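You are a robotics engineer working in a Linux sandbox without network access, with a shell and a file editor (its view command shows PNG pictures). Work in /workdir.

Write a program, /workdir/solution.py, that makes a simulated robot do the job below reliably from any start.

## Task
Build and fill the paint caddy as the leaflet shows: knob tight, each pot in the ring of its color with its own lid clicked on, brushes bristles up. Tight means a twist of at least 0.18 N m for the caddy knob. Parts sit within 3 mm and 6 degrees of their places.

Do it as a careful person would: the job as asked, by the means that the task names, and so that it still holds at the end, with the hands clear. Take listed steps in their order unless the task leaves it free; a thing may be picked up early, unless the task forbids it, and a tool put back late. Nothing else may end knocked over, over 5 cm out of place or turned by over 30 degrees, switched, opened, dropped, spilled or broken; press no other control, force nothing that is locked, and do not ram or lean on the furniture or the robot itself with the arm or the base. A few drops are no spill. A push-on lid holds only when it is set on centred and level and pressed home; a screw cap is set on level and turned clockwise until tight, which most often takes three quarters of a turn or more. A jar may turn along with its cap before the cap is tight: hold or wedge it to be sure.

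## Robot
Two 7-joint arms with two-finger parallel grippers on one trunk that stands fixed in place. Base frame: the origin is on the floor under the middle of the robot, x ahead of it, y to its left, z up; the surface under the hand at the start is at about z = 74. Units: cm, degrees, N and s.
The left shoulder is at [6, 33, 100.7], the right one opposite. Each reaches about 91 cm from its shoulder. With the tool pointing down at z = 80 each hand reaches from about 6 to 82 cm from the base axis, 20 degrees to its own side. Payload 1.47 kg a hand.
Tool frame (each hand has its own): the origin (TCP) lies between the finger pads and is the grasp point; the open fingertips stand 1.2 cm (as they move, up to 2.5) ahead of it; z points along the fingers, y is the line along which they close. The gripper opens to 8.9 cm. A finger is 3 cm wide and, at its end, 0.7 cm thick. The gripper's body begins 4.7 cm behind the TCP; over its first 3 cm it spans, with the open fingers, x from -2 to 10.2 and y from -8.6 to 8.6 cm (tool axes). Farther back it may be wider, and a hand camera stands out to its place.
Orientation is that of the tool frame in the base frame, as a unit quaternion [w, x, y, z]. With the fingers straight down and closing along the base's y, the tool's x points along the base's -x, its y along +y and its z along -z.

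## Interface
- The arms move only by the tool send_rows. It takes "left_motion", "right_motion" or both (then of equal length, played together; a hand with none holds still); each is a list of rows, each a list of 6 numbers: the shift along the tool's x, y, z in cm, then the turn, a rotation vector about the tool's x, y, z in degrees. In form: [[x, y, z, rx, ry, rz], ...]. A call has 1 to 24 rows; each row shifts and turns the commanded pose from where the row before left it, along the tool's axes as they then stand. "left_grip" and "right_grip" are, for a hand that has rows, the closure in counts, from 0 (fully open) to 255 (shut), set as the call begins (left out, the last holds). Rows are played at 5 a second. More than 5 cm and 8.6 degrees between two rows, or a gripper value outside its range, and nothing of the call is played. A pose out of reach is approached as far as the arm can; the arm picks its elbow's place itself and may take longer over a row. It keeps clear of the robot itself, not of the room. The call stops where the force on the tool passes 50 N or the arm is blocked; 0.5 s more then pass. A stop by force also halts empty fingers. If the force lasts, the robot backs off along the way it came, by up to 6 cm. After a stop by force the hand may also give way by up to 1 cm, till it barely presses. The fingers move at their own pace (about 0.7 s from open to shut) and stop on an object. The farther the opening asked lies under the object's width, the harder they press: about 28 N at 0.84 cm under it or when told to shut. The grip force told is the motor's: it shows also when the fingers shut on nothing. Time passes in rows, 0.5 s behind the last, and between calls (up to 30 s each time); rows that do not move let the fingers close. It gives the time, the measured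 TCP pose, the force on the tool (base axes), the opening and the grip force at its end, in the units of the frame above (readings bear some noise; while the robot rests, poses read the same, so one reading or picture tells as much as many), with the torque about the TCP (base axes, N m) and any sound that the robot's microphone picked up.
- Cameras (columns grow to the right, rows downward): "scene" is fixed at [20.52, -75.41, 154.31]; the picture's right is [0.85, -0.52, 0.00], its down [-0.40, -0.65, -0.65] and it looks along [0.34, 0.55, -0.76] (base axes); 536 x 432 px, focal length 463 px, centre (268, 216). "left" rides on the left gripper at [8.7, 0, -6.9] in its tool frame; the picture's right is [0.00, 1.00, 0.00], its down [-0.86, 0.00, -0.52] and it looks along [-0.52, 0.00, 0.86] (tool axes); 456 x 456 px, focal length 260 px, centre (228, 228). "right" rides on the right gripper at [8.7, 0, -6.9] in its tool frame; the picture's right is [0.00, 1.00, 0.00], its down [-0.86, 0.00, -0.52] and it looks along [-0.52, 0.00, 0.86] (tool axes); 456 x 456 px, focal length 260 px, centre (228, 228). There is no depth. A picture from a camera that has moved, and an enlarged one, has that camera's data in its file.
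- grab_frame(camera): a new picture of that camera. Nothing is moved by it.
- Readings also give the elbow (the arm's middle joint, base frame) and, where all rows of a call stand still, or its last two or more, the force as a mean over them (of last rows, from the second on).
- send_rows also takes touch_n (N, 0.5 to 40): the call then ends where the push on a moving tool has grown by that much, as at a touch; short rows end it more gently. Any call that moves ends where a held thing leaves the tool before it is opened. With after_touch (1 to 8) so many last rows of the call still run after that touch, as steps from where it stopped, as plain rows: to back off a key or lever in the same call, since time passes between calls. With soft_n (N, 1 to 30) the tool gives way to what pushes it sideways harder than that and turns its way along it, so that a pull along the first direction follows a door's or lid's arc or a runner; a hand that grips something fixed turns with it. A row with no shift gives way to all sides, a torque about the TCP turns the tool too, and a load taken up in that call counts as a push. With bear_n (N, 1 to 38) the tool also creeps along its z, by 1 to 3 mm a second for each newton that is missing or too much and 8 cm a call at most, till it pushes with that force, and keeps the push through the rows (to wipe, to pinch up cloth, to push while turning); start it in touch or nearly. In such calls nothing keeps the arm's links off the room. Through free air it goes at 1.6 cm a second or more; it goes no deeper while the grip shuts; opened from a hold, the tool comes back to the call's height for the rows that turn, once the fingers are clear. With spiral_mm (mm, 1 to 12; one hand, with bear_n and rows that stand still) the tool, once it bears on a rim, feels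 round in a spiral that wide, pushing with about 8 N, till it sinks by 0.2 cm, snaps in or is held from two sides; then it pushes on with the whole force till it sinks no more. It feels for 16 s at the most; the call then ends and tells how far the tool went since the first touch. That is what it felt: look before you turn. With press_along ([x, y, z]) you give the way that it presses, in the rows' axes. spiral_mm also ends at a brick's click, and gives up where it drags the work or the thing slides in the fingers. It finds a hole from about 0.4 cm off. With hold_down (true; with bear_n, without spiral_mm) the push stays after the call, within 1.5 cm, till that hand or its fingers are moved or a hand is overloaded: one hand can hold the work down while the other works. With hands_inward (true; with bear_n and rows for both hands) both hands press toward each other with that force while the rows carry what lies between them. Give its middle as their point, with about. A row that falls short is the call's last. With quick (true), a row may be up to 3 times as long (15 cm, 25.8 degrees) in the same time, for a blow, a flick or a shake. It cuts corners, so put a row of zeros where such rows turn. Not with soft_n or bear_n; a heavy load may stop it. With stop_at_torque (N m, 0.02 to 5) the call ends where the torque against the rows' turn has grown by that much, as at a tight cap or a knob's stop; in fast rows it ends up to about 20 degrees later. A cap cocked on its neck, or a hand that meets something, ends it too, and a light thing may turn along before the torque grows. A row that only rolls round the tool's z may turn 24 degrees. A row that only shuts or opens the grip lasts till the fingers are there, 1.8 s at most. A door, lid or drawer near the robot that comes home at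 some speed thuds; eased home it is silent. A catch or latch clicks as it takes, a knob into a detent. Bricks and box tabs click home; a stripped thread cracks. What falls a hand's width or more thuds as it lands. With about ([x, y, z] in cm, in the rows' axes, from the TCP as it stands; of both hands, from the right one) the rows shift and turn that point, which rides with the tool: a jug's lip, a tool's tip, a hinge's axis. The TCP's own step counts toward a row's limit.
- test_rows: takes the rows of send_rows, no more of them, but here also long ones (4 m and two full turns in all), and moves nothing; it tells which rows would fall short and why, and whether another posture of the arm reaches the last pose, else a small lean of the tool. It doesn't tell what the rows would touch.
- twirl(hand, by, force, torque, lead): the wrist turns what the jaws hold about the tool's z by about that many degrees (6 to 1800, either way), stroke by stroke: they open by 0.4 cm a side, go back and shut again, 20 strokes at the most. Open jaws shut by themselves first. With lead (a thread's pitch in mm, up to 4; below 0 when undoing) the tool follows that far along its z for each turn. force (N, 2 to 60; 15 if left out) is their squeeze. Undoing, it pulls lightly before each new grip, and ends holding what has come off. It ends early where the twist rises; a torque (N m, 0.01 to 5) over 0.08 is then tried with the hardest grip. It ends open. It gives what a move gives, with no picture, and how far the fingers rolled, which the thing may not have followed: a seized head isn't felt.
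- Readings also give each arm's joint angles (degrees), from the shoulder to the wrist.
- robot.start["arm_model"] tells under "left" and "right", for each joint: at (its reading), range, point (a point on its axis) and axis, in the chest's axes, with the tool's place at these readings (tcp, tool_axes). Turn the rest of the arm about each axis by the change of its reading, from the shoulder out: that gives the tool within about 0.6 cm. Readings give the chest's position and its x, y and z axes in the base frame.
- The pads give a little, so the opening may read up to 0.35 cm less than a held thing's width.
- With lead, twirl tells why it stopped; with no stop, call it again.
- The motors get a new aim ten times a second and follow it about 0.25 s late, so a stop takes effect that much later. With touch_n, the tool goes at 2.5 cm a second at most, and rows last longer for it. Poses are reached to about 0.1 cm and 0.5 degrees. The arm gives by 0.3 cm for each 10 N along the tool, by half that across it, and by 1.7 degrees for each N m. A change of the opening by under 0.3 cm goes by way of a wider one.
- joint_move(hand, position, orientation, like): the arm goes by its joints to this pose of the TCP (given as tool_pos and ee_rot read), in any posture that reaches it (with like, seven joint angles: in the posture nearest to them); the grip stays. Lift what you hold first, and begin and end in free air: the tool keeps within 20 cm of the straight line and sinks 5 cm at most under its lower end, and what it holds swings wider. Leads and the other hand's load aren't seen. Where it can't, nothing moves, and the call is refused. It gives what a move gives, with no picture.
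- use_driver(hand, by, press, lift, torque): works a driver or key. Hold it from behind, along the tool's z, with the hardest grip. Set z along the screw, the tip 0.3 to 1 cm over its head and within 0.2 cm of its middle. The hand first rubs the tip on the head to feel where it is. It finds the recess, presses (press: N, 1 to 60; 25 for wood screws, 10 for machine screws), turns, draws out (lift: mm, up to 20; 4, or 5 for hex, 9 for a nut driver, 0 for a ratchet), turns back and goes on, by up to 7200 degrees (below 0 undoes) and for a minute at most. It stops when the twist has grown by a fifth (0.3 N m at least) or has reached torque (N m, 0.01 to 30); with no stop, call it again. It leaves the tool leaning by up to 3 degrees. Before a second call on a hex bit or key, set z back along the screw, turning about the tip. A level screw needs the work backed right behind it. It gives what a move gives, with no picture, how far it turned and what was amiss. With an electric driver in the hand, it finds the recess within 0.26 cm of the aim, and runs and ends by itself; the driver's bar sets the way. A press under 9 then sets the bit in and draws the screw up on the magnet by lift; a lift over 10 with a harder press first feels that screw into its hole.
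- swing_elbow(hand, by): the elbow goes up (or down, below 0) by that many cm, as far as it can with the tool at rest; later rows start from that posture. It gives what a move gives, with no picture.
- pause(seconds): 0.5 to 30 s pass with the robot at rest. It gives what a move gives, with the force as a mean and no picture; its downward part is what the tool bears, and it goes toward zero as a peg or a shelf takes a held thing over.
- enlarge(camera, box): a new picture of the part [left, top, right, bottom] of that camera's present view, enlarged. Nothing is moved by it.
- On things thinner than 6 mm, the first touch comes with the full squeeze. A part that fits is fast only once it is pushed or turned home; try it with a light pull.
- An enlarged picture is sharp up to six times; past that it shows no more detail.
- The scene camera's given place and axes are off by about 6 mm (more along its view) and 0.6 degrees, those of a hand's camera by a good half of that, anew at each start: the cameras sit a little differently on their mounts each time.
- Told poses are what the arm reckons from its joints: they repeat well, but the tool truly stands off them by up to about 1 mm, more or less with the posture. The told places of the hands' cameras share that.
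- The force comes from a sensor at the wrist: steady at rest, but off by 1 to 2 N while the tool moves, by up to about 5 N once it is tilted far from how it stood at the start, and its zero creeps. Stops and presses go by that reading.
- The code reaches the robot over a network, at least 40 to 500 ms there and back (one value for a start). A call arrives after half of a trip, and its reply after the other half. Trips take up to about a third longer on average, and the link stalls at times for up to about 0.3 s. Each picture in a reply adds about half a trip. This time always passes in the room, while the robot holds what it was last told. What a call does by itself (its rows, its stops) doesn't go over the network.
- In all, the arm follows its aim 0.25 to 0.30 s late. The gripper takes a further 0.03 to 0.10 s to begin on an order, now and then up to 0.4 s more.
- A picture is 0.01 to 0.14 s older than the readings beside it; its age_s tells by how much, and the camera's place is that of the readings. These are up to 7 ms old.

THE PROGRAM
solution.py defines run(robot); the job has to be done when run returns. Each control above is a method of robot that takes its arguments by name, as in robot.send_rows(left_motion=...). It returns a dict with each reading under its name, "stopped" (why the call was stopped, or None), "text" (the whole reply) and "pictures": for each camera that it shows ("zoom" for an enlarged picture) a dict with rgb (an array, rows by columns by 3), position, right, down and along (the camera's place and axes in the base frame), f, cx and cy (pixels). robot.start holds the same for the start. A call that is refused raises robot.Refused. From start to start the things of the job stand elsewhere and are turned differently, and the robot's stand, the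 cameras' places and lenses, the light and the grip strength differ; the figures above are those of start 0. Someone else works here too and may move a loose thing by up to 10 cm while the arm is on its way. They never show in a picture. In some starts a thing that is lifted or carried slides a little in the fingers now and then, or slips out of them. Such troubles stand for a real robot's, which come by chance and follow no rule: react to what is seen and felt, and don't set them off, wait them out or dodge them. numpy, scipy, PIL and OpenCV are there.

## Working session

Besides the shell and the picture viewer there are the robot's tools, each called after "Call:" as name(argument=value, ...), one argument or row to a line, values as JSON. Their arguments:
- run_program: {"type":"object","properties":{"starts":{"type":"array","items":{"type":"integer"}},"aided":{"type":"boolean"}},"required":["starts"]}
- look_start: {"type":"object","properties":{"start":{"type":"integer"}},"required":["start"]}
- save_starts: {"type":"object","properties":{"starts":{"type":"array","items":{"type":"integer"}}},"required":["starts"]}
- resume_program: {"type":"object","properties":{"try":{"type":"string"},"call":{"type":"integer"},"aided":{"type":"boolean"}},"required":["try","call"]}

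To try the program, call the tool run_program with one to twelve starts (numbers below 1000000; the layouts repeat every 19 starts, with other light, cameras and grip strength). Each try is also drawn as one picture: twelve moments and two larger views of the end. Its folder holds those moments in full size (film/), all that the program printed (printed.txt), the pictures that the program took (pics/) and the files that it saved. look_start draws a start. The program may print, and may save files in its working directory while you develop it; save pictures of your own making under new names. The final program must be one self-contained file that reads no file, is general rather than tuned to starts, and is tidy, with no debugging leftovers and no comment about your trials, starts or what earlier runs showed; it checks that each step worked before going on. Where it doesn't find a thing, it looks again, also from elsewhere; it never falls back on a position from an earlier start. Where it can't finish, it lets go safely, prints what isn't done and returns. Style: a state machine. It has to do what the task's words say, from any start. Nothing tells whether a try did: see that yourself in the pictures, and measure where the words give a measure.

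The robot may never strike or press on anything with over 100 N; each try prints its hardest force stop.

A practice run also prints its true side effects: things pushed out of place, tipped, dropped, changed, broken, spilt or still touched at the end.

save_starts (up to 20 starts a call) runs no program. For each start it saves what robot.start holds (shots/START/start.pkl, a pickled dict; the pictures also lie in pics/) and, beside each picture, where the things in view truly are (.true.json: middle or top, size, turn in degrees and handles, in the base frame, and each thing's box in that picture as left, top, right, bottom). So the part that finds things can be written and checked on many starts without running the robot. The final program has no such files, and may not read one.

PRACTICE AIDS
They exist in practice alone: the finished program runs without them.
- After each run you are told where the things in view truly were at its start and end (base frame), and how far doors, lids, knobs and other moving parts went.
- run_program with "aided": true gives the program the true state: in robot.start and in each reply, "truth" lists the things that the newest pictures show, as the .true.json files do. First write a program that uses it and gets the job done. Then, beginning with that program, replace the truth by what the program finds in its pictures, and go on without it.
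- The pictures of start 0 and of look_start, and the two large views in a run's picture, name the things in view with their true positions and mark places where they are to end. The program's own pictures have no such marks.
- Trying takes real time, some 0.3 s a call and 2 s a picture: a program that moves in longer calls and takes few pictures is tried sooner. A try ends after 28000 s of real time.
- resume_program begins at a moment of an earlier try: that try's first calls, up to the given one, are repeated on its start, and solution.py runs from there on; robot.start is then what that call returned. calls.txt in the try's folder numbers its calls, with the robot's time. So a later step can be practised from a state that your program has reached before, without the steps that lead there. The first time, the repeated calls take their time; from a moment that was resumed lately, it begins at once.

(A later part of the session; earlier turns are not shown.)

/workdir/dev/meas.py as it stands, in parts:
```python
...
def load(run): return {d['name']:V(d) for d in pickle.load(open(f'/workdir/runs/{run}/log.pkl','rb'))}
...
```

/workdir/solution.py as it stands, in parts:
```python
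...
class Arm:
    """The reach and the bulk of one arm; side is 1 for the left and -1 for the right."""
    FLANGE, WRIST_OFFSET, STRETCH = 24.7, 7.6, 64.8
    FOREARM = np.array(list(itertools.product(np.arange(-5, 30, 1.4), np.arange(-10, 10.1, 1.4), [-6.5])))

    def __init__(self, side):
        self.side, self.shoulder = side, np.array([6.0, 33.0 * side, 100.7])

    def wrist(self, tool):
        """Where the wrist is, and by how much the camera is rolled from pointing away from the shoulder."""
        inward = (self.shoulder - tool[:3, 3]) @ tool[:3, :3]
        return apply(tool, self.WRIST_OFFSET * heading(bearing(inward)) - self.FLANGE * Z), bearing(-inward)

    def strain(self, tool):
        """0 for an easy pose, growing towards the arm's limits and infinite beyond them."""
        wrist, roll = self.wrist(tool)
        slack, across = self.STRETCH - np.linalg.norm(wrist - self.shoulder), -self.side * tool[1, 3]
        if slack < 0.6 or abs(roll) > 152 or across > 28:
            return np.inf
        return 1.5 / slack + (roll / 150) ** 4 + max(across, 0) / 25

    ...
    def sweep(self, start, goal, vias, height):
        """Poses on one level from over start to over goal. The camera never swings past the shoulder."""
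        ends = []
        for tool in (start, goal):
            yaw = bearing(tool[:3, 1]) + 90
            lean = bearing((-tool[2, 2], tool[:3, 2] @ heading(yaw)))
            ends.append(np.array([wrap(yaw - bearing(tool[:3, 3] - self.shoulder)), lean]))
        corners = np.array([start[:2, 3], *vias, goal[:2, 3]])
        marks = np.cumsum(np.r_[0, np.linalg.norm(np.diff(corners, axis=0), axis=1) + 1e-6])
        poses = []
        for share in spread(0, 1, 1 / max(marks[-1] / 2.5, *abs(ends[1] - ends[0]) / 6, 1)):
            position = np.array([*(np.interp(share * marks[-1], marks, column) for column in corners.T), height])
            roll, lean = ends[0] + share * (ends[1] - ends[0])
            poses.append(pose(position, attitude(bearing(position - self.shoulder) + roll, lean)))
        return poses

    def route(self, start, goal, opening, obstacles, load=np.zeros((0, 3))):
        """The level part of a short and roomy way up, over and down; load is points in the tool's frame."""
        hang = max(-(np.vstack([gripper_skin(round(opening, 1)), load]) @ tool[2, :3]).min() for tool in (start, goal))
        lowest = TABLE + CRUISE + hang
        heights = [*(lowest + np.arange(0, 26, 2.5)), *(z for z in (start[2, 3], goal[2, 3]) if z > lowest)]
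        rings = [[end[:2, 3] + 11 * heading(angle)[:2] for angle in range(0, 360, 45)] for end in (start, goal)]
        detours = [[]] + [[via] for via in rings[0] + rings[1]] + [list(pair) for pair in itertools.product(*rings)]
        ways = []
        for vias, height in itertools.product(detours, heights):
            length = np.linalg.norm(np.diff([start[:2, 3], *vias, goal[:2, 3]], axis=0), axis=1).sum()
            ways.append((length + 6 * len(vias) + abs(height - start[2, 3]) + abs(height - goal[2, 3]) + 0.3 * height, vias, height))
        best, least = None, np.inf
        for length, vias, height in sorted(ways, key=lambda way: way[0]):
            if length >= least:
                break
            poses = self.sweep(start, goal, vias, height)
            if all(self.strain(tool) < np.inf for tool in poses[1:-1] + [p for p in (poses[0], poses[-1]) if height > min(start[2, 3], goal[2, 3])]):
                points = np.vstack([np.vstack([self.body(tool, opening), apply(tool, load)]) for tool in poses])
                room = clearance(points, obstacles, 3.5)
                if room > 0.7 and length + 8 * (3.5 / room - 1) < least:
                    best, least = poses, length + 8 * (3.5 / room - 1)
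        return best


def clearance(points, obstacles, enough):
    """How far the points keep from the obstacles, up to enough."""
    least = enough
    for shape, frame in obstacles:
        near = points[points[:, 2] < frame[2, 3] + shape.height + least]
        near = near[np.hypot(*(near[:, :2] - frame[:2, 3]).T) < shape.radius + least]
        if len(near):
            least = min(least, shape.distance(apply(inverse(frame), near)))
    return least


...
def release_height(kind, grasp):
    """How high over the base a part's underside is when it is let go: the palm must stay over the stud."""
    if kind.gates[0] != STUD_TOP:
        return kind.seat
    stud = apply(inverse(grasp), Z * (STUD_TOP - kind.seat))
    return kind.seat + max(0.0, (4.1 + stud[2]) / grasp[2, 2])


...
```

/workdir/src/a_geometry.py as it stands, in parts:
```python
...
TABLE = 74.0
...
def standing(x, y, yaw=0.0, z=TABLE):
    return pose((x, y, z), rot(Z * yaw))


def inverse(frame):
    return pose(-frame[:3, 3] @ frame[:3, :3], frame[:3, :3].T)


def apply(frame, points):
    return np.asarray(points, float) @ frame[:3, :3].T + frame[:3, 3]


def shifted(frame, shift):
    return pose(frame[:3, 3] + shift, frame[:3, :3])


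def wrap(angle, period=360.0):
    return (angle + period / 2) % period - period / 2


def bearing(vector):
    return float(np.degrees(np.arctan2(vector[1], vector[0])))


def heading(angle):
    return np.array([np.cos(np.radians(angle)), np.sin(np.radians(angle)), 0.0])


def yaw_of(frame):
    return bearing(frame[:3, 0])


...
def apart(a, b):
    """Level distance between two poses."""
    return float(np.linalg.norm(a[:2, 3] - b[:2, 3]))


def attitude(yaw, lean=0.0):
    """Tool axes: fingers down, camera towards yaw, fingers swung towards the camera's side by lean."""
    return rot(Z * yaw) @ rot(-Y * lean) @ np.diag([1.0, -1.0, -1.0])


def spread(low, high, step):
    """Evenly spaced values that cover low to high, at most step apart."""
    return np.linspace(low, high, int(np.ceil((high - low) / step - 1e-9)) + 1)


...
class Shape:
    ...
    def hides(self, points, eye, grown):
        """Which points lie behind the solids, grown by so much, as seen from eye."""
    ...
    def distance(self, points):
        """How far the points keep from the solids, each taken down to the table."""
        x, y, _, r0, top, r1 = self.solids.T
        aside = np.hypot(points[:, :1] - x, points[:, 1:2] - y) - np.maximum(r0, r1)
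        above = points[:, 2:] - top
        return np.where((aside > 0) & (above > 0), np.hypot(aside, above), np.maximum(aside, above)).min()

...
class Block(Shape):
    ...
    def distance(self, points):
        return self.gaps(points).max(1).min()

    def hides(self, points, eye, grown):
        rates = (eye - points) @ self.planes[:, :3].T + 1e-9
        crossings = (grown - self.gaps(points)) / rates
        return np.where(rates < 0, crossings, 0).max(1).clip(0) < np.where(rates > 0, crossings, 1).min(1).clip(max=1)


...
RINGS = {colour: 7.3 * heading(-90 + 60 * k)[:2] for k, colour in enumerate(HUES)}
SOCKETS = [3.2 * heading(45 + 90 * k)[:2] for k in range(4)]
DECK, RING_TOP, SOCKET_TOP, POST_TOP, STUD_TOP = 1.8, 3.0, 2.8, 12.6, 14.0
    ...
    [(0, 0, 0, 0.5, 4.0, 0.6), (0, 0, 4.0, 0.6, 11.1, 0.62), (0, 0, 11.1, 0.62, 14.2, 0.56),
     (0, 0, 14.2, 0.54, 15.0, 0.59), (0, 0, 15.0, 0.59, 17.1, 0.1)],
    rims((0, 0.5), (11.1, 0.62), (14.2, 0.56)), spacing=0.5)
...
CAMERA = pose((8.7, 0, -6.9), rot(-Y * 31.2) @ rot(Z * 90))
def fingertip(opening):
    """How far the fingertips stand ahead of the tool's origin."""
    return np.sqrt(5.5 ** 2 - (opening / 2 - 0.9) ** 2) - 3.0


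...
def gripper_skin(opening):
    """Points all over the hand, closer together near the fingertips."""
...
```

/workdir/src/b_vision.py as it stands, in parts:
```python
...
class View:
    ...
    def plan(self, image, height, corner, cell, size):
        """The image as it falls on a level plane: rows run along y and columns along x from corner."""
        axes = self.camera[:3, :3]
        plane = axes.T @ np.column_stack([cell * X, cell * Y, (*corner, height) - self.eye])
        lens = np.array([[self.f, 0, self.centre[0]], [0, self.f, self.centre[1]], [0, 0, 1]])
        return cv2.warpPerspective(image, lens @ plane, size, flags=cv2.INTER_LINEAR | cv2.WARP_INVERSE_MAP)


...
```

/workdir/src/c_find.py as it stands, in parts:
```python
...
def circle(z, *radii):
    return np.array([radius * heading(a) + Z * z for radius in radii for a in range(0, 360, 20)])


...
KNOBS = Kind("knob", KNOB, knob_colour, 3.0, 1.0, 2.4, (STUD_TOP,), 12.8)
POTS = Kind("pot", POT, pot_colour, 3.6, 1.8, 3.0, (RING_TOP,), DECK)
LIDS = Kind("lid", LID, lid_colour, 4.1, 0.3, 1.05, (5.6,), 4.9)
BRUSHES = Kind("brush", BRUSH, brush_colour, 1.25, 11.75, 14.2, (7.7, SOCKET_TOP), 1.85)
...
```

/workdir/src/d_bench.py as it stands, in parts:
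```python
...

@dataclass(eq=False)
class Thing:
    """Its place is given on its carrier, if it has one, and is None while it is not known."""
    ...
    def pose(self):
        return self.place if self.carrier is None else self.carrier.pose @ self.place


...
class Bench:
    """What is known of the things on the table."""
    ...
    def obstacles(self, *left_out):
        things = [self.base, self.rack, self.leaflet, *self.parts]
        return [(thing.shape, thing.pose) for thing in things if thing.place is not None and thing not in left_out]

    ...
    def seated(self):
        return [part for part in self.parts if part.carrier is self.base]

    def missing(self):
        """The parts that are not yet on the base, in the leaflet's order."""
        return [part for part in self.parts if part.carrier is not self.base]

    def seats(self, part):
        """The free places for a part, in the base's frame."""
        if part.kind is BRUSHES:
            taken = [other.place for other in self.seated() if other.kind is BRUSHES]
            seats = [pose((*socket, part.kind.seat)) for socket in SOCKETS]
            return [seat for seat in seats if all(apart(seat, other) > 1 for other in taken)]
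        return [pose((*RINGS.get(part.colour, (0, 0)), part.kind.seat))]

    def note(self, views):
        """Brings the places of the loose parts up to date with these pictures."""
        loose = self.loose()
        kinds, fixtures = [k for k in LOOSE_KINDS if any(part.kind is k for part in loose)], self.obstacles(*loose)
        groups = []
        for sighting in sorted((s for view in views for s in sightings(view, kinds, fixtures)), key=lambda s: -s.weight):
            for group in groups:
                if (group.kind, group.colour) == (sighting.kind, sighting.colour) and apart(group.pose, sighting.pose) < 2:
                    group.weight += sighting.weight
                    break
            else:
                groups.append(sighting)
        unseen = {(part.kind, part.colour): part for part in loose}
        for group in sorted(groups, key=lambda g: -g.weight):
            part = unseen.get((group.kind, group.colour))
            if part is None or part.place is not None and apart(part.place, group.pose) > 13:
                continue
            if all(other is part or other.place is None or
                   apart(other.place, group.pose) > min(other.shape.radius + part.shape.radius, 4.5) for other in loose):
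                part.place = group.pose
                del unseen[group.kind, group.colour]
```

View /tmp/a.png

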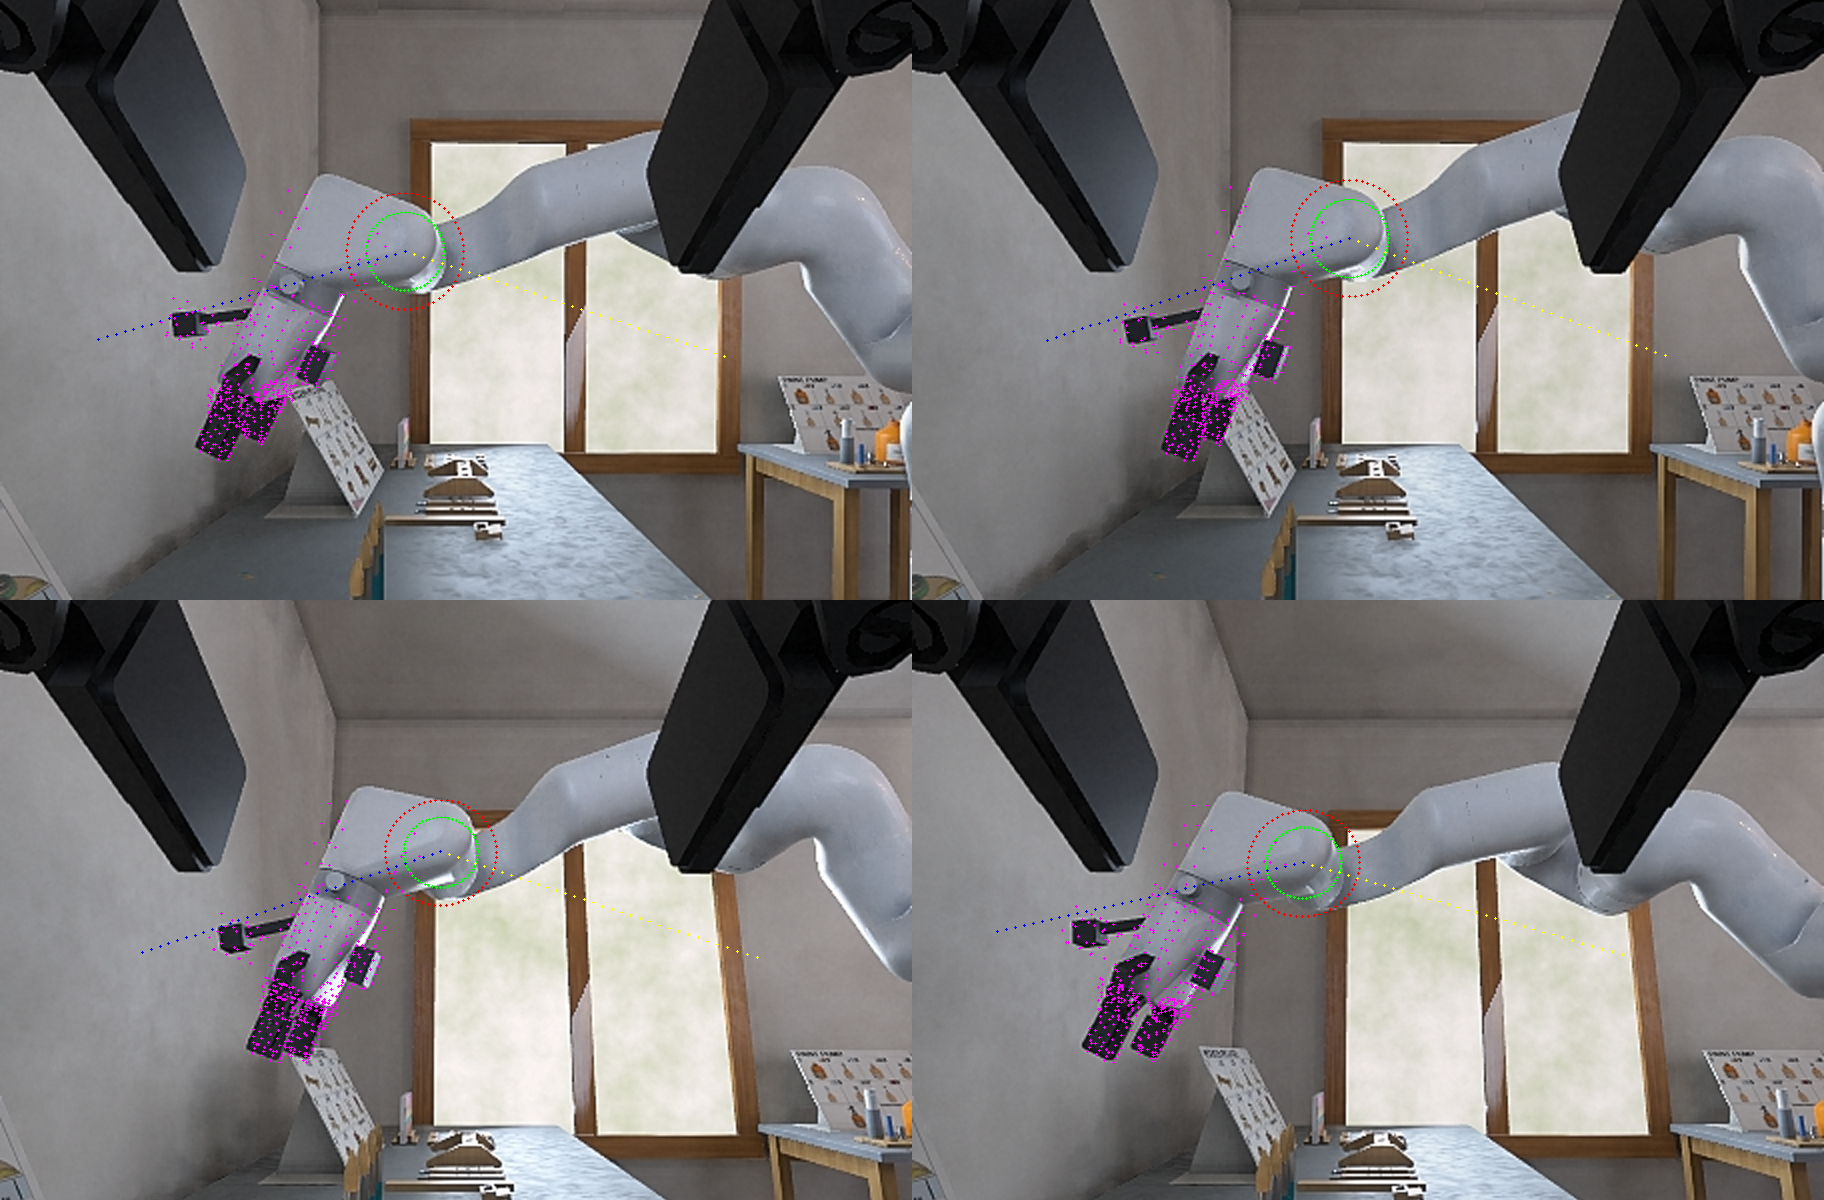

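```bash
cd /workdir && cat > src/e_plan.py <<'EOF'


# ------------------------------------------------------------------------------------ planning

PICK_GAP, RELEASE_GAP = 1.6, 1.0        # how much wider than a part the jaws are opened
CRUISE = 7.5                            # the least height over the table on the way
EASY = 6.0                              # a plan of this cost is good enough


class Arm:
    """The reach and the bulk of one arm; side is 1 for the left and -1 for the right."""
    FLANGE, WRIST_OFFSET, WRIST_RADIUS, STRETCH = 24.7, 7.6, 4.7, 64.8

    def __init__(self, side):
        self.side, self.shoulder = side, np.array([6.0, 33.0 * side, 100.7])

    def wrist(self, tool):
        """Where the wrist is, and by how much the camera is rolled from pointing away from the shoulder."""
        roll = bearing((tool[:3, 3] - self.shoulder) @ tool[:3, :3])
        return apply(tool, -self.WRIST_OFFSET * heading(roll) - self.FLANGE * Z), roll

    def strain(self, tool):
        """0 for an easy pose, growing towards the arm's limits and infinite beyond them."""
        wrist, roll = self.wrist(tool)
        slack, across = self.STRETCH - np.linalg.norm(wrist - self.shoulder), -self.side * tool[1, 3]
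        if slack < 0.5 or abs(roll) > 152 or across > 28:
            return np.inf
        return 1.5 / slack + (roll / 150) ** 4 + max(across, 0) / 25

    def body(self, tool, opening):
        """Points on the hand and on the underside of the wrist and the forearm."""
        wrist, roll = self.wrist(tool)
        under = wrist - self.WRIST_RADIUS * Z
        corners = [apply(tool, -4.4 * heading(roll) - 16.5 * Z), wrist + self.WRIST_RADIUS * tool[:3, 2],
                   under, under + 0.4 * (self.shoulder - wrist) + 5.5 * Z]
        profile = np.vstack([np.linspace(a, b, count) for a, b, count in zip(corners, corners[1:], (5, 3, 18))])
        across = np.outer(np.linspace(-10, 10, 15), heading(bearing(self.shoulder - wrist) + 90))
        return np.vstack([apply(tool, gripper_skin(round(opening, 1))), *(profile[:, None] + across)])

    def sweep(self, start, goal, vias, height):
        """Poses on one level from over start to over goal. The camera never swings past the shoulder."""
        ends = []
        for tool in (start, goal):
            yaw = bearing(tool[:3, 1]) + 90
            lean = bearing((-tool[2, 2], tool[:3, 2] @ heading(yaw)))
            ends.append(np.array([wrap(yaw - bearing(tool[:3, 3] - self.shoulder)), lean]))
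        corners = np.array([start[:2, 3], *vias, goal[:2, 3]])
        marks = np.cumsum(np.r_[0, np.linalg.norm(np.diff(corners, axis=0), axis=1) + 1e-6])
        poses = []
        for share in spread(0, 1, 1 / max(marks[-1] / 2.5, *abs(ends[1] - ends[0]) / 6, 1)):
            position = np.array([*(np.interp(share * marks[-1], marks, column) for column in corners.T), height])
            roll, lean = ends[0] + share * (ends[1] - ends[0])
            poses.append(pose(position, attitude(bearing(position - self.shoulder) + roll, lean)))
        return poses

    def route(self, start, goal, opening, obstacles, load=np.zeros((0, 3))):
        """The level part of a short and roomy way up, over and down; load is points in the tool's frame."""
        hang = max(-(np.vstack([gripper_skin(round(opening, 1)), load]) @ tool[2, :3]).min() for tool in (start, goal))
        lowest = TABLE + CRUISE + hang
        heights = [*(lowest + np.arange(0, 28, 2.5)), *(z for z in (start[2, 3], goal[2, 3]) if z > lowest)]
        rings = [[end[:2, 3] + 11 * heading(angle)[:2] for angle in range(0, 360, 45)] for end in (start, goal)]
        detours = [[]] + [[via] for via in rings[0] + rings[1]] + [list(pair) for pair in itertools.product(*rings)]
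        ways = []
        for vias, height in itertools.product(detours, heights):
            length = np.linalg.norm(np.diff([start[:2, 3], *vias, goal[:2, 3]], axis=0), axis=1).sum()
            climb = abs(height - start[2, 3]) + abs(height - goal[2, 3]) + 0.3 * height
            ways.append((length + 6 * len(vias) + climb, vias, height))
        best, least = None, np.inf
        for length, vias, height in sorted(ways, key=lambda way: way[0]):
            if length >= least:
                break
            poses = self.sweep(start, goal, vias, height)
            if all(self.strain(tool) < np.inf for tool in poses[1:]):
                points = np.vstack([np.vstack([self.body(tool, opening), apply(tool, load)]) for tool in poses])
                room = clearance(points, obstacles, 3.5)
                if room > 0.7 and length + 8 * (3.5 / room - 1) < least:
                    best, least = poses, length + 8 * (3.5 / room - 1)
        return best


def clearance(points, obstacles, enough):
    """How far the points keep from the obstacles, up to enough."""
    least = enough
    for shape, frame in obstacles:
        near = points[points[:, 2] < frame[2, 3] + shape.height + least]
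        near = near[np.hypot(*(near[:, :2] - frame[:2, 3]).T) < shape.radius + least]
        if len(near):
            least = min(least, shape.distance(apply(inverse(frame), near)))
    return least


def grasps_of(kind):
    """Pairs of a cost and the tool's pose in the frame of a part, the plainest grasp first."""
    options = [(lean, 0.0) for lean in (0, 10, -10, 15, 20, -20, 25, 30, -30, 35, 40)]
    options += [(lean, slide) for lean in (0, 10, -10) for slide in (0.6, -0.6) if kind in (POTS, BRUSHES)]
    grasps = []
    for lean, slide in options:
        slope, depth, side = np.tan(np.radians(abs(lean))), (kind.high - kind.low) / 2, 1 if lean >= 0 else -1
        overlap = -depth * slope, min(depth / max(slope, 1e-9), 3.0 * np.hypot(1, slope) - depth * slope)
        lowest_corner, axes = np.array([slide - side * np.mean(overlap), 0, kind.low]), attitude(0, lean)
        grasps.append((abs(lean) / 20 + abs(slide), pose(lowest_corner - axes @ (-side * 1.5, 0, fingertip(kind.width)), axes)))
    return sorted(grasps, key=lambda grasp: grasp[0])


def release_height(kind, grasp):
    """How high over the base a part's underside is when it is let go: the palm must stay over the stud."""
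    if kind.gates[0] != STUD_TOP:
        return kind.seat
    stud = apply(inverse(grasp), Z * (STUD_TOP - kind.seat))
    return kind.seat + max(0.0, (4.1 + stud[2]) / grasp[2, 2])


@dataclass
class Plan:
    """One move of a part, held with grasp: from start to its place on a carrier, or on the table."""
    cost: float
    part: Part
    hand: Arm
    grasp: np.ndarray
    start: np.ndarray
    place: np.ndarray
    carrier: Thing

    @property
    def target(self):
        return self.place if self.carrier is None else self.carrier.pose @ self.place


class Planner:
    """Chooses the hand and the stances for moving one part. Costs at or over a bound count as infinite."""

    def __init__(self, bench, hands, part):
        self.bench, self.hands, self.part, self.kind = bench, hands, part, part.kind
        self.obstacles = bench.obstacles(part)

    def turns(self):
        """The turns about its axis that leave the part as it was."""
        return [standing(0, 0, yaw, 0) for yaw in np.arange(0, 360, self.part.shape.period or 7.5)]

    def stance(self, hand, grasp, frame, gap, top, bound):
        """The cost of holding the part in frame, with room to lift it to top, and its best turn for that."""
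        nearby = [(shape, f) for shape, f in self.obstacles if apart(f, frame) < shape.radius + 12]
        face = apply(frame, circle(self.kind.high, self.kind.width / 2))
        options = []
        for turn in self.turns():
            tool = frame @ turn @ grasp
            options.append((hand.strain(tool) + 0.5 * hand.strain(shifted(tool, Z * (TABLE + top - frame[2, 3]))), tool, turn))
        best = np.inf, None
        for strain, tool, turn in sorted(options, key=lambda option: option[0]):
            if strain >= min(bound, best[0]):
                break
            room = clearance(hand.body(tool, self.kind.width + gap), self.obstacles, 2.0)
            if room > 0.15:
                eye, hidden = (tool @ CAMERA)[:3, 3] + 3 * Z, np.zeros(len(face), bool)
                for shape, f in nearby:
                    hidden |= shape.hides(apply(inverse(f), face), apply(inverse(f), eye), 0)
                cost = strain + (2.0 / room - 1) + 4 * hidden.mean()
                if cost < min(bound, best[0]):
                    best = cost, turn
        return best

    def on_table(self, hand, grasp, frame, bound=np.inf):
        cost, turn = self.stance(hand, grasp, frame, PICK_GAP, CRUISE + 2, bound)
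        return cost, None if turn is None else frame @ turn

    def on_base(self, hand, grasp, bound=np.inf):
        seat = self.bench.seat(self.part)
        frame = shifted(self.bench.base.pose @ seat, Z * (release_height(self.kind, grasp) - self.kind.seat))
        cost, turn = self.stance(hand, grasp, frame, RELEASE_GAP, max(self.kind.gates[0] + 2.5, CRUISE + 2), bound)
        return cost, None if turn is None else seat @ turn

    def direct(self, frame):
        """The best plan that takes the part from frame straight to its seat, or None."""
        best, bound = None, np.inf
        for (cost, grasp), hand in itertools.product(grasps_of(self.kind)[:1 if self.kind is KNOBS else None], self.hands):
            pick_cost, start = self.on_table(hand, grasp, frame, bound - cost)
            if start is not None:
                seat_cost, seat = self.on_base(hand, grasp, bound - cost - pick_cost)
                if seat is not None:
                    bound = cost + pick_cost + seat_cost
                    best = Plan(bound, self.part, hand, grasp, start, seat, self.bench.base)
        return best

    def free_spots(self):
        """Places on the table between the arms, the roomiest first."""
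        spots = [standing(x, y) for x in np.arange(34, 56, 3.0) for y in np.arange(-24, 25, 3.0)]
        return sorted(spots, key=lambda spot: 0.05 * apart(spot, standing(44, 0)) - clearance(spot[None, :3, 3], self.obstacles, 9))

    def relay(self, frame):
        """The best plan that sets the part down where another hand or grasp can take it on, or None."""
        spot = self.free_spots()[0]
        onward = self.direct(spot)
        best, bound = None, np.inf
        for (cost, grasp), hand in itertools.product(grasps_of(self.kind), self.hands if onward else ()):
            pick_cost, start = self.on_table(hand, grasp, frame, bound - cost)
            if start is not None:
                drop_cost, place = self.on_table(hand, grasp, spot, bound - cost - pick_cost)
                if place is not None:
                    bound = cost + pick_cost + drop_cost
                    best = Plan(bound + onward.cost + 2, self.part, hand, grasp, start, place, None)
        return best

    def best(self):
        plans = [self.direct(self.part.pose)]
        if self.kind is not BRUSHES and (plans[0] is None or plans[0].cost > EASY):
            plans.append(self.relay(self.part.pose))
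        return min(filter(None, plans), key=lambda plan: plan.cost, default=None)


def next_plan(bench, hands, parts):
    """A plan for one of these parts. Those with the seats that are hardest to reach come first."""
    def remoteness(part):
        seat = bench.base.pose @ bench.seat(part)
        return min(apart(seat, pose(hand.shoulder)) for hand in hands) - 0.01 * apart(seat, part.pose)

    plans = []
    for part in sorted(parts, key=remoteness, reverse=True):
        plans.append(Planner(bench, hands, part).best())
        if plans[-1] and plans[-1].cost <= EASY:
            break
    return min(filter(None, plans), key=lambda plan: max(plan.cost, EASY) + 1.5 * plans.index(plan), default=None)
EOF
python3 - <<'EOF'
p='/workdir/src/d_bench.py'; s=open(p).read()
a=s.index('    def seats('); b=s.index('    def note(')
s=s[:a]+'''    def seat(self, part):
        """A part's place in the base's frame. A brush gets the free socket that is farthest from its arm."""
        if part.kind is not BRUSHES:
            return pose((*RINGS.get(part.colour, (0, 0)), part.kind.seat))
        taken = [other.place for other in self.seated() if other.kind is BRUSHES and other is not part]
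        seats = [pose((*socket, part.kind.seat)) for socket in SOCKETS]
        return max((seat for seat in seats if all(apart(seat, other) > 1 for other in taken)),
                   key=lambda seat: apart(self.base.pose @ seat, standing(0, self.rack.pose[1, 3])))

'''+s[b:]
open(p,'w').write(s)
p='/workdir/src/e_plan.py'; s=open(p).read()
s=s.replace('@dataclass\nclass Plan','@dataclass(eq=False)\nclass Plan')
open(p,'w').write(s)
EOF
cat > /tmp/t7.py <<'EOF'
exec(open('/workdir/dev/lib.py').read())
L=pickle.load(open('/workdir/dev/layouts.pkl','rb'))
arms=[Arm(1),Arm(-1)]
def lean_of(g): return round(bearing((-g[2,2],g[0,2])))
for s in map(int,sys.argv[1:]):
    d=L[s]; B=Bench(); B.base.place,B.rack.place,B.leaflet.place=d['base'],d['rack'],d['leaflet']
    for p,f in zip(B.parts,d['parts']): p.place=f
    t0=time.time(); out=[]
    while B.missing():
        kind=B.missing()[0].kind; cands=[p for p in B.missing() if p.kind is kind]
        pl=next_plan(B,arms,cands)
        if not pl:
            p=cands[0]
            out.append(f'\n    !!{p} at {p.pose[:2,3].round()}\n'); p.place,p.carrier=B.seat(p),B.base; continue
        p=pl.part
        goal=shifted(pl.target,Z*((kind.gates[0]-kind.seat)*bool(pl.carrier)+2.5))@pl.grasp
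        O=B.obstacles(p)
        r=pl.hand.route(pl.start@pl.grasp,goal,kind.width,O,apply(inverse(pl.grasp),p.shape.skin))
        c1=clearance(pl.hand.body(pl.start@pl.grasp,kind.width+PICK_GAP),O,2); c2=clearance(pl.hand.body(shifted(pl.target,Z*(release_height(kind,pl.grasp)-kind.seat)*bool(pl.carrier))@pl.grasp,kind.width+RELEASE_GAP),O,2)
        if pl.cost>5 or not r or min(c1,c2)<.45: out.append(f"{p.colour[0]+kind.name[0]}{'LR'[pl.hand.side<0]}{lean_of(pl.grasp)}{'' if pl.carrier else '>'}:{pl.cost:.1f}({c1:.1f},{c2:.1f})"+(f"/{r[0][2,3]-pl.grasp[2,3]-TABLE:.0f}" if r else '/NOROUTE'))
        p.place,p.carrier=pl.place,pl.carrier
    print(s,B.base.pose[:2,3].round(),round(time.time()-t0),'s',' '.join(out),flush=True)
EOF
(python3 /tmp/t7.py 0 1 2 3 4 5 6 7 > /tmp/o1.txt 2>&1 & python3 /tmp/t7.py 8 9 10 11 13 14 15 17 > /tmp/o2.txt 2>&1; wait); cat /tmp/o1.txt /tmp/o2.txt
```

```text
0 [60. -6.] 15 s 
1 [63. -2.] 15 s gpL10:5.4(2.0,0.5)/10 ypL10:5.8(2.0,0.5)/18 glR0:5.1(2.0,0.7)/8
2 [ 62. -12.] 16 s gkL25>:5.3(2.0,2.0)/8 gpL0>:6.1(2.0,2.0)/8
3 [ 61. -13.] 17 s 
4 [57.  3.] 17 s 
5 [62.  1.] 16 s 
6 [ 60. -11.] 17 s opL15>:5.9(2.0,2.0)/8
7 [60.  2.] 17 s blR10:5.0(1.9,0.5)/10
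8 [62.  3.] 18 s blR20>:6.2(1.4,2.0)/20
9 [56. -7.] 16 s 
10 [59. -8.] 14 s gpL10:5.8(2.0,0.5)/10
11 [62.  1.] 17 s gpL35:7.1(1.8,0.7)/10 ypL0:5.0(2.0,0.7)/10 blR10:5.6(1.1,0.5)/18
13 [ 55. -10.] 16 s gpL25:5.1(2.0,0.7)/8
14 [64. -3.] 23 s rpL10>:7.6(2.0,2.0)/8
15 [67. -7.] 27 s gpL0>:7.7(2.0,2.0)/8 gpR10:5.5(2.0,0.5)/10 ypL40>:8.3(1.2,2.0)/8 blR40>:9.9(0.7,2.0)/8 
    !!orange lid at [ 85. -37.]

17 [ 67. -11.] 21 s opL15>:6.6(2.0,2.0)/8 ypL25>:9.2(2.0,2.0)/8 ypR10:5.2(2.0,0.5)/10 blR25:5.5(0.9,0.8)/10
```

```bash
cd /workdir && cat > /tmp/t9.py <<'EOF'
exec(open('/workdir/dev/lib.py').read())
L=pickle.load(open('/workdir/dev/layouts.pkl','rb'))
d=L[15]; B=Bench(); B.base.place,B.rack.place,B.leaflet.place=d['base'],d['rack'],d['leaflet']
for p,f in zip(B.parts,d['parts']): p.place=f
print([(str(p),p.pose[:2,3].round(1)) for p in B.parts if p.kind in (LIDS,BRUSHES)], B.leaflet.pose[:2,3],yaw_of(B.leaflet.pose))
p=[p for p in B.parts if str(p)=='orange lid'][0]; A=Arm(-1); O=B.obstacles(p)
for c,g in grasps_of(LIDS):
    out=[]
    for yaw in range(-90,91,15):
        t=p.pose@standing(0,0,yaw-yaw_of(p.pose),0)@g; w,_=A.wrist(t); sl=64.8-np.linalg.norm(w-A.shoulder)
        if sl>-1: out.append(f'{yaw}:{sl:.1f}/{clearance(apply(t,gripper_skin(5.7)),O,3):.1f}/{clearance(A.body(t,5.7),O,3):.1f}')
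    print(round(bearing((-g[2,2],g[0,2]))),' '.join(out))
EOF
python3 /tmp/t9.py
```

```text
[('red lid', array([ 43.6, -31.3])), ('orange lid', array([ 84.6, -36.9])), ('yellow lid', array([ 49.6, -30.1])), ('green lid', array([49.4, -7.2])), ('blue lid', array([ 86.2, -46.7])), ('purple lid', array([ 62.5, -40.7])), ('teal brush', array([ 74.9, -40.5])), ('teal brush', array([ 73.4, -35.2])), ('teal brush', array([ 71.9, -29.9])), ('teal brush', array([ 70.4, -24.6]))] [87.27 -7.38] 0.0
0 
10 
-10 
15 -15:-0.5/0.3/0.3 0:-0.4/1.3/0.7 15:-0.7/1.5/0.7
20 -45:-0.6/0.9/0.5 -30:0.6/0.8/0.2 -15:1.3/0.3/0.1 0:1.4/0.1/-0.1 15:1.0/0.6/-0.4 30:0.2/0.4/0.0
-20 
25 -45:0.6/1.1/0.0 -30:2.1/0.2/-0.5 -15:3.0/-0.3/-0.3 0:3.2/-0.2/-0.2 15:2.7/-0.4/-0.4 30:1.6/-0.4/-0.4 45:-0.1/-0.1/-0.1
30 -60:-0.6/1.2/0.2 -45:1.8/0.6/-0.4 -30:3.6/-0.4/-0.4 -15:4.6/-0.4/-0.4 0:4.8/-0.4/-0.4 15:4.3/-0.3/-0.3 30:3.0/-0.5/-0.5 45:1.0/-0.1/-0.2
-30 
35 -60:0.1/1.0/-0.0 -45:2.9/0.3/-0.1 -30:4.8/-0.4/-0.4 -15:5.9/-0.2/-0.3 0:6.2/-0.5/-0.5 15:5.6/-0.2/-0.2 30:4.2/-0.5/-0.5 45:1.9/-0.1/-0.1
40 -60:0.7/0.5/-0.2 -45:3.8/-0.1/-0.4 -30:6.0/-0.3/-0.3 -15:7.1/-0.1/-0.3 0:7.4/-0.5/-0.5 15:6.8/-0.4/-0.4 30:5.3/-0.5/-0.5 45:2.7/-0.1/-0.1 60:-0.7/0.7/-0.2
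```

```bash
cd /workdir && python3 - <<'EOF'
p='/workdir/src/e_plan.py'; s=open(p).read()
a=s.index('    def strain('); b=s.index('    def body(')
s=s[:a]+'''    def strain(self, tool):
        """0 for an easy pose, growing towards the arm's limits and infinite beyond them."""
        wrist, roll = self.wrist(tool)
        slack, across = self.STRETCH - np.linalg.norm(wrist - self.shoulder), -self.side * tool[1, 3]
        if slack < 0.4 or abs(roll) > 152 or across > 28:
            return np.inf
        return 1.5 / slack + (roll / 150) ** 4 + max(across, 0) / 25

    def drawn_in(self, tool):
        """The pose, shifted on its level towards the shoulder as far as is needed to reach it."""
        out = self.wrist(tool)[0] - self.shoulder
        excess = np.hypot(*out[:2]) - np.sqrt(max((self.STRETCH - 0.5) ** 2 - out[2] ** 2, 0))
        return shifted(tool, -excess * heading(bearing(out))) if excess > 0 else tool

'''+s[b:]
s=s.replace("poses.append(pose(position, attitude(bearing(position - self.shoulder) + roll, lean)))","poses.append(self.drawn_in(pose(position, attitude(bearing(position - self.shoulder) + roll, lean))))")
s=s.replace('''"""The level part of a short and roomy way up, over and down; load is points in the tool's frame."""''','''"""A short and roomy way in three legs (up, over, down), or None. load is points in the tool's frame."""
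        def room_along(poses):
            points = [np.vstack([self.body(tool, opening), apply(tool, load)]) for tool in poses]
            return clearance(np.vstack(points), obstacles, 3.5)

        def column(end, height):
            return [self.drawn_in(shifted(end, Z * rise)) for rise in np.linspace(0, height - end[2, 3], 2 + int(abs(height - end[2, 3]) / 2.5))[1:-1]]
''')
a=s.index('            poses = self.sweep(start'); b=s.index('def clearance(')
s=s[:a]+'''            over, up, down = self.sweep(start, goal, vias, height), column(start, height), column(goal, height)
            slanted = [tool for leg, end in ((up, start), (down, goal)) for tool in leg if apart(tool, end) > 0.2]
            if all(self.strain(tool) < np.inf for tool in over[1:]) and (not slanted or room_along(slanted) > 0.15):
                room = room_along(over)
                if room > 0.7 and length + 8 * (3.5 / room - 1) < least:
                    best, least = (up + over[:1], over[1:], down[::-1] + [goal]), length + 8 * (3.5 / room - 1)
        return best


'''+s[b:]
s=s.replace("(0, 10, -10, 15, 20, -20, 25, 30, -30, 35, 40)","(0, 10, -10, 15, 17.5, 20, -20, 22.5, 25, 30, -30, 35, 40)")
s=s.replace('''    def stance(self, hand, grasp, frame, gap, top, bound):
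        """The cost of holding the part in frame, with room to lift it to top, and its best turn for that."""''','''    def stance(self, hand, grasp, frame, gap, rise, bound):
        """The cost of holding the part in frame, with reach to lift it straight by rise, and its best turn."""''')
s=s.replace("hand.strain(shifted(tool, Z * (TABLE + top - frame[2, 3])))","hand.strain(shifted(tool, Z * rise))")
s=s.replace("self.stance(hand, grasp, frame, PICK_GAP, CRUISE + 2, bound)","self.stance(hand, grasp, frame, PICK_GAP, 6.0 if self.kind is BRUSHES else 3.0, bound)")
s=s.replace('''        frame = shifted(self.bench.base.pose @ seat, Z * (release_height(self.kind, grasp) - self.kind.seat))
        cost, turn = self.stance(hand, grasp, frame, RELEASE_GAP, max(self.kind.gates[0] + 2.5, CRUISE + 2), bound)''','''        height = release_height(self.kind, grasp)
        frame = shifted(self.bench.base.pose @ seat, Z * (height - self.kind.seat))
        cost, turn = self.stance(hand, grasp, frame, RELEASE_GAP, self.kind.gates[0] + 4.0 - height, bound)''')
open(p,'w').write(s)
p='/workdir/src/a_geometry.py'; s=open(p).read()
s=s.replace("(0, 0, 15.0, 0.59, 17.1, 0.1)],","(0, 0, 15.0, 0.59, 16.1, 0.4), (0, 0, 16.1, 0.4, 17.1, 0.1)],")
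open(p,'w').write(s)
EOF
sed -i 's/r\[0\]\[2,3\]/r[0][-1][2,3]/' /tmp/t7.py
(python3 /tmp/t7.py 15 8 2 > /tmp/o1.txt 2>&1 & python3 /tmp/t7.py 17 11 1 > /tmp/o2.txt 2>&1; wait); cat /tmp/o1.txt /tmp/o2.txt
```

```text
15 [67. -7.] 30 s gpL0>:7.6(2.0,2.0)/8 gpR10:5.4(2.0,0.5)/10 ypL40>:8.3(1.2,2.0)/8 blR40>:9.9(0.7,2.0)/8 olR20:10.9(0.3,0.8)/12
8 [62.  3.] 20 s blR18>:5.9(1.9,2.0)/20
2 [ 62. -12.] 18 s gkL22>:5.2(2.0,2.0)/8 gpL0>:6.0(2.0,2.0)/8
17 [ 67. -11.] 26 s opL15>:6.5(2.0,2.0)/8 ypL25>:9.2(2.0,2.0)/8 ypR10:5.2(2.0,0.5)/10
11 [62.  1.] 20 s gpL35:6.8(1.8,0.7)/10 blR10:5.6(1.1,0.5)/18
1 [63. -2.] 17 s gpL10:5.3(2.0,0.5)/10 ypL10:5.8(2.0,0.5)/10 glR0:5.1(2.0,0.7)/10
```

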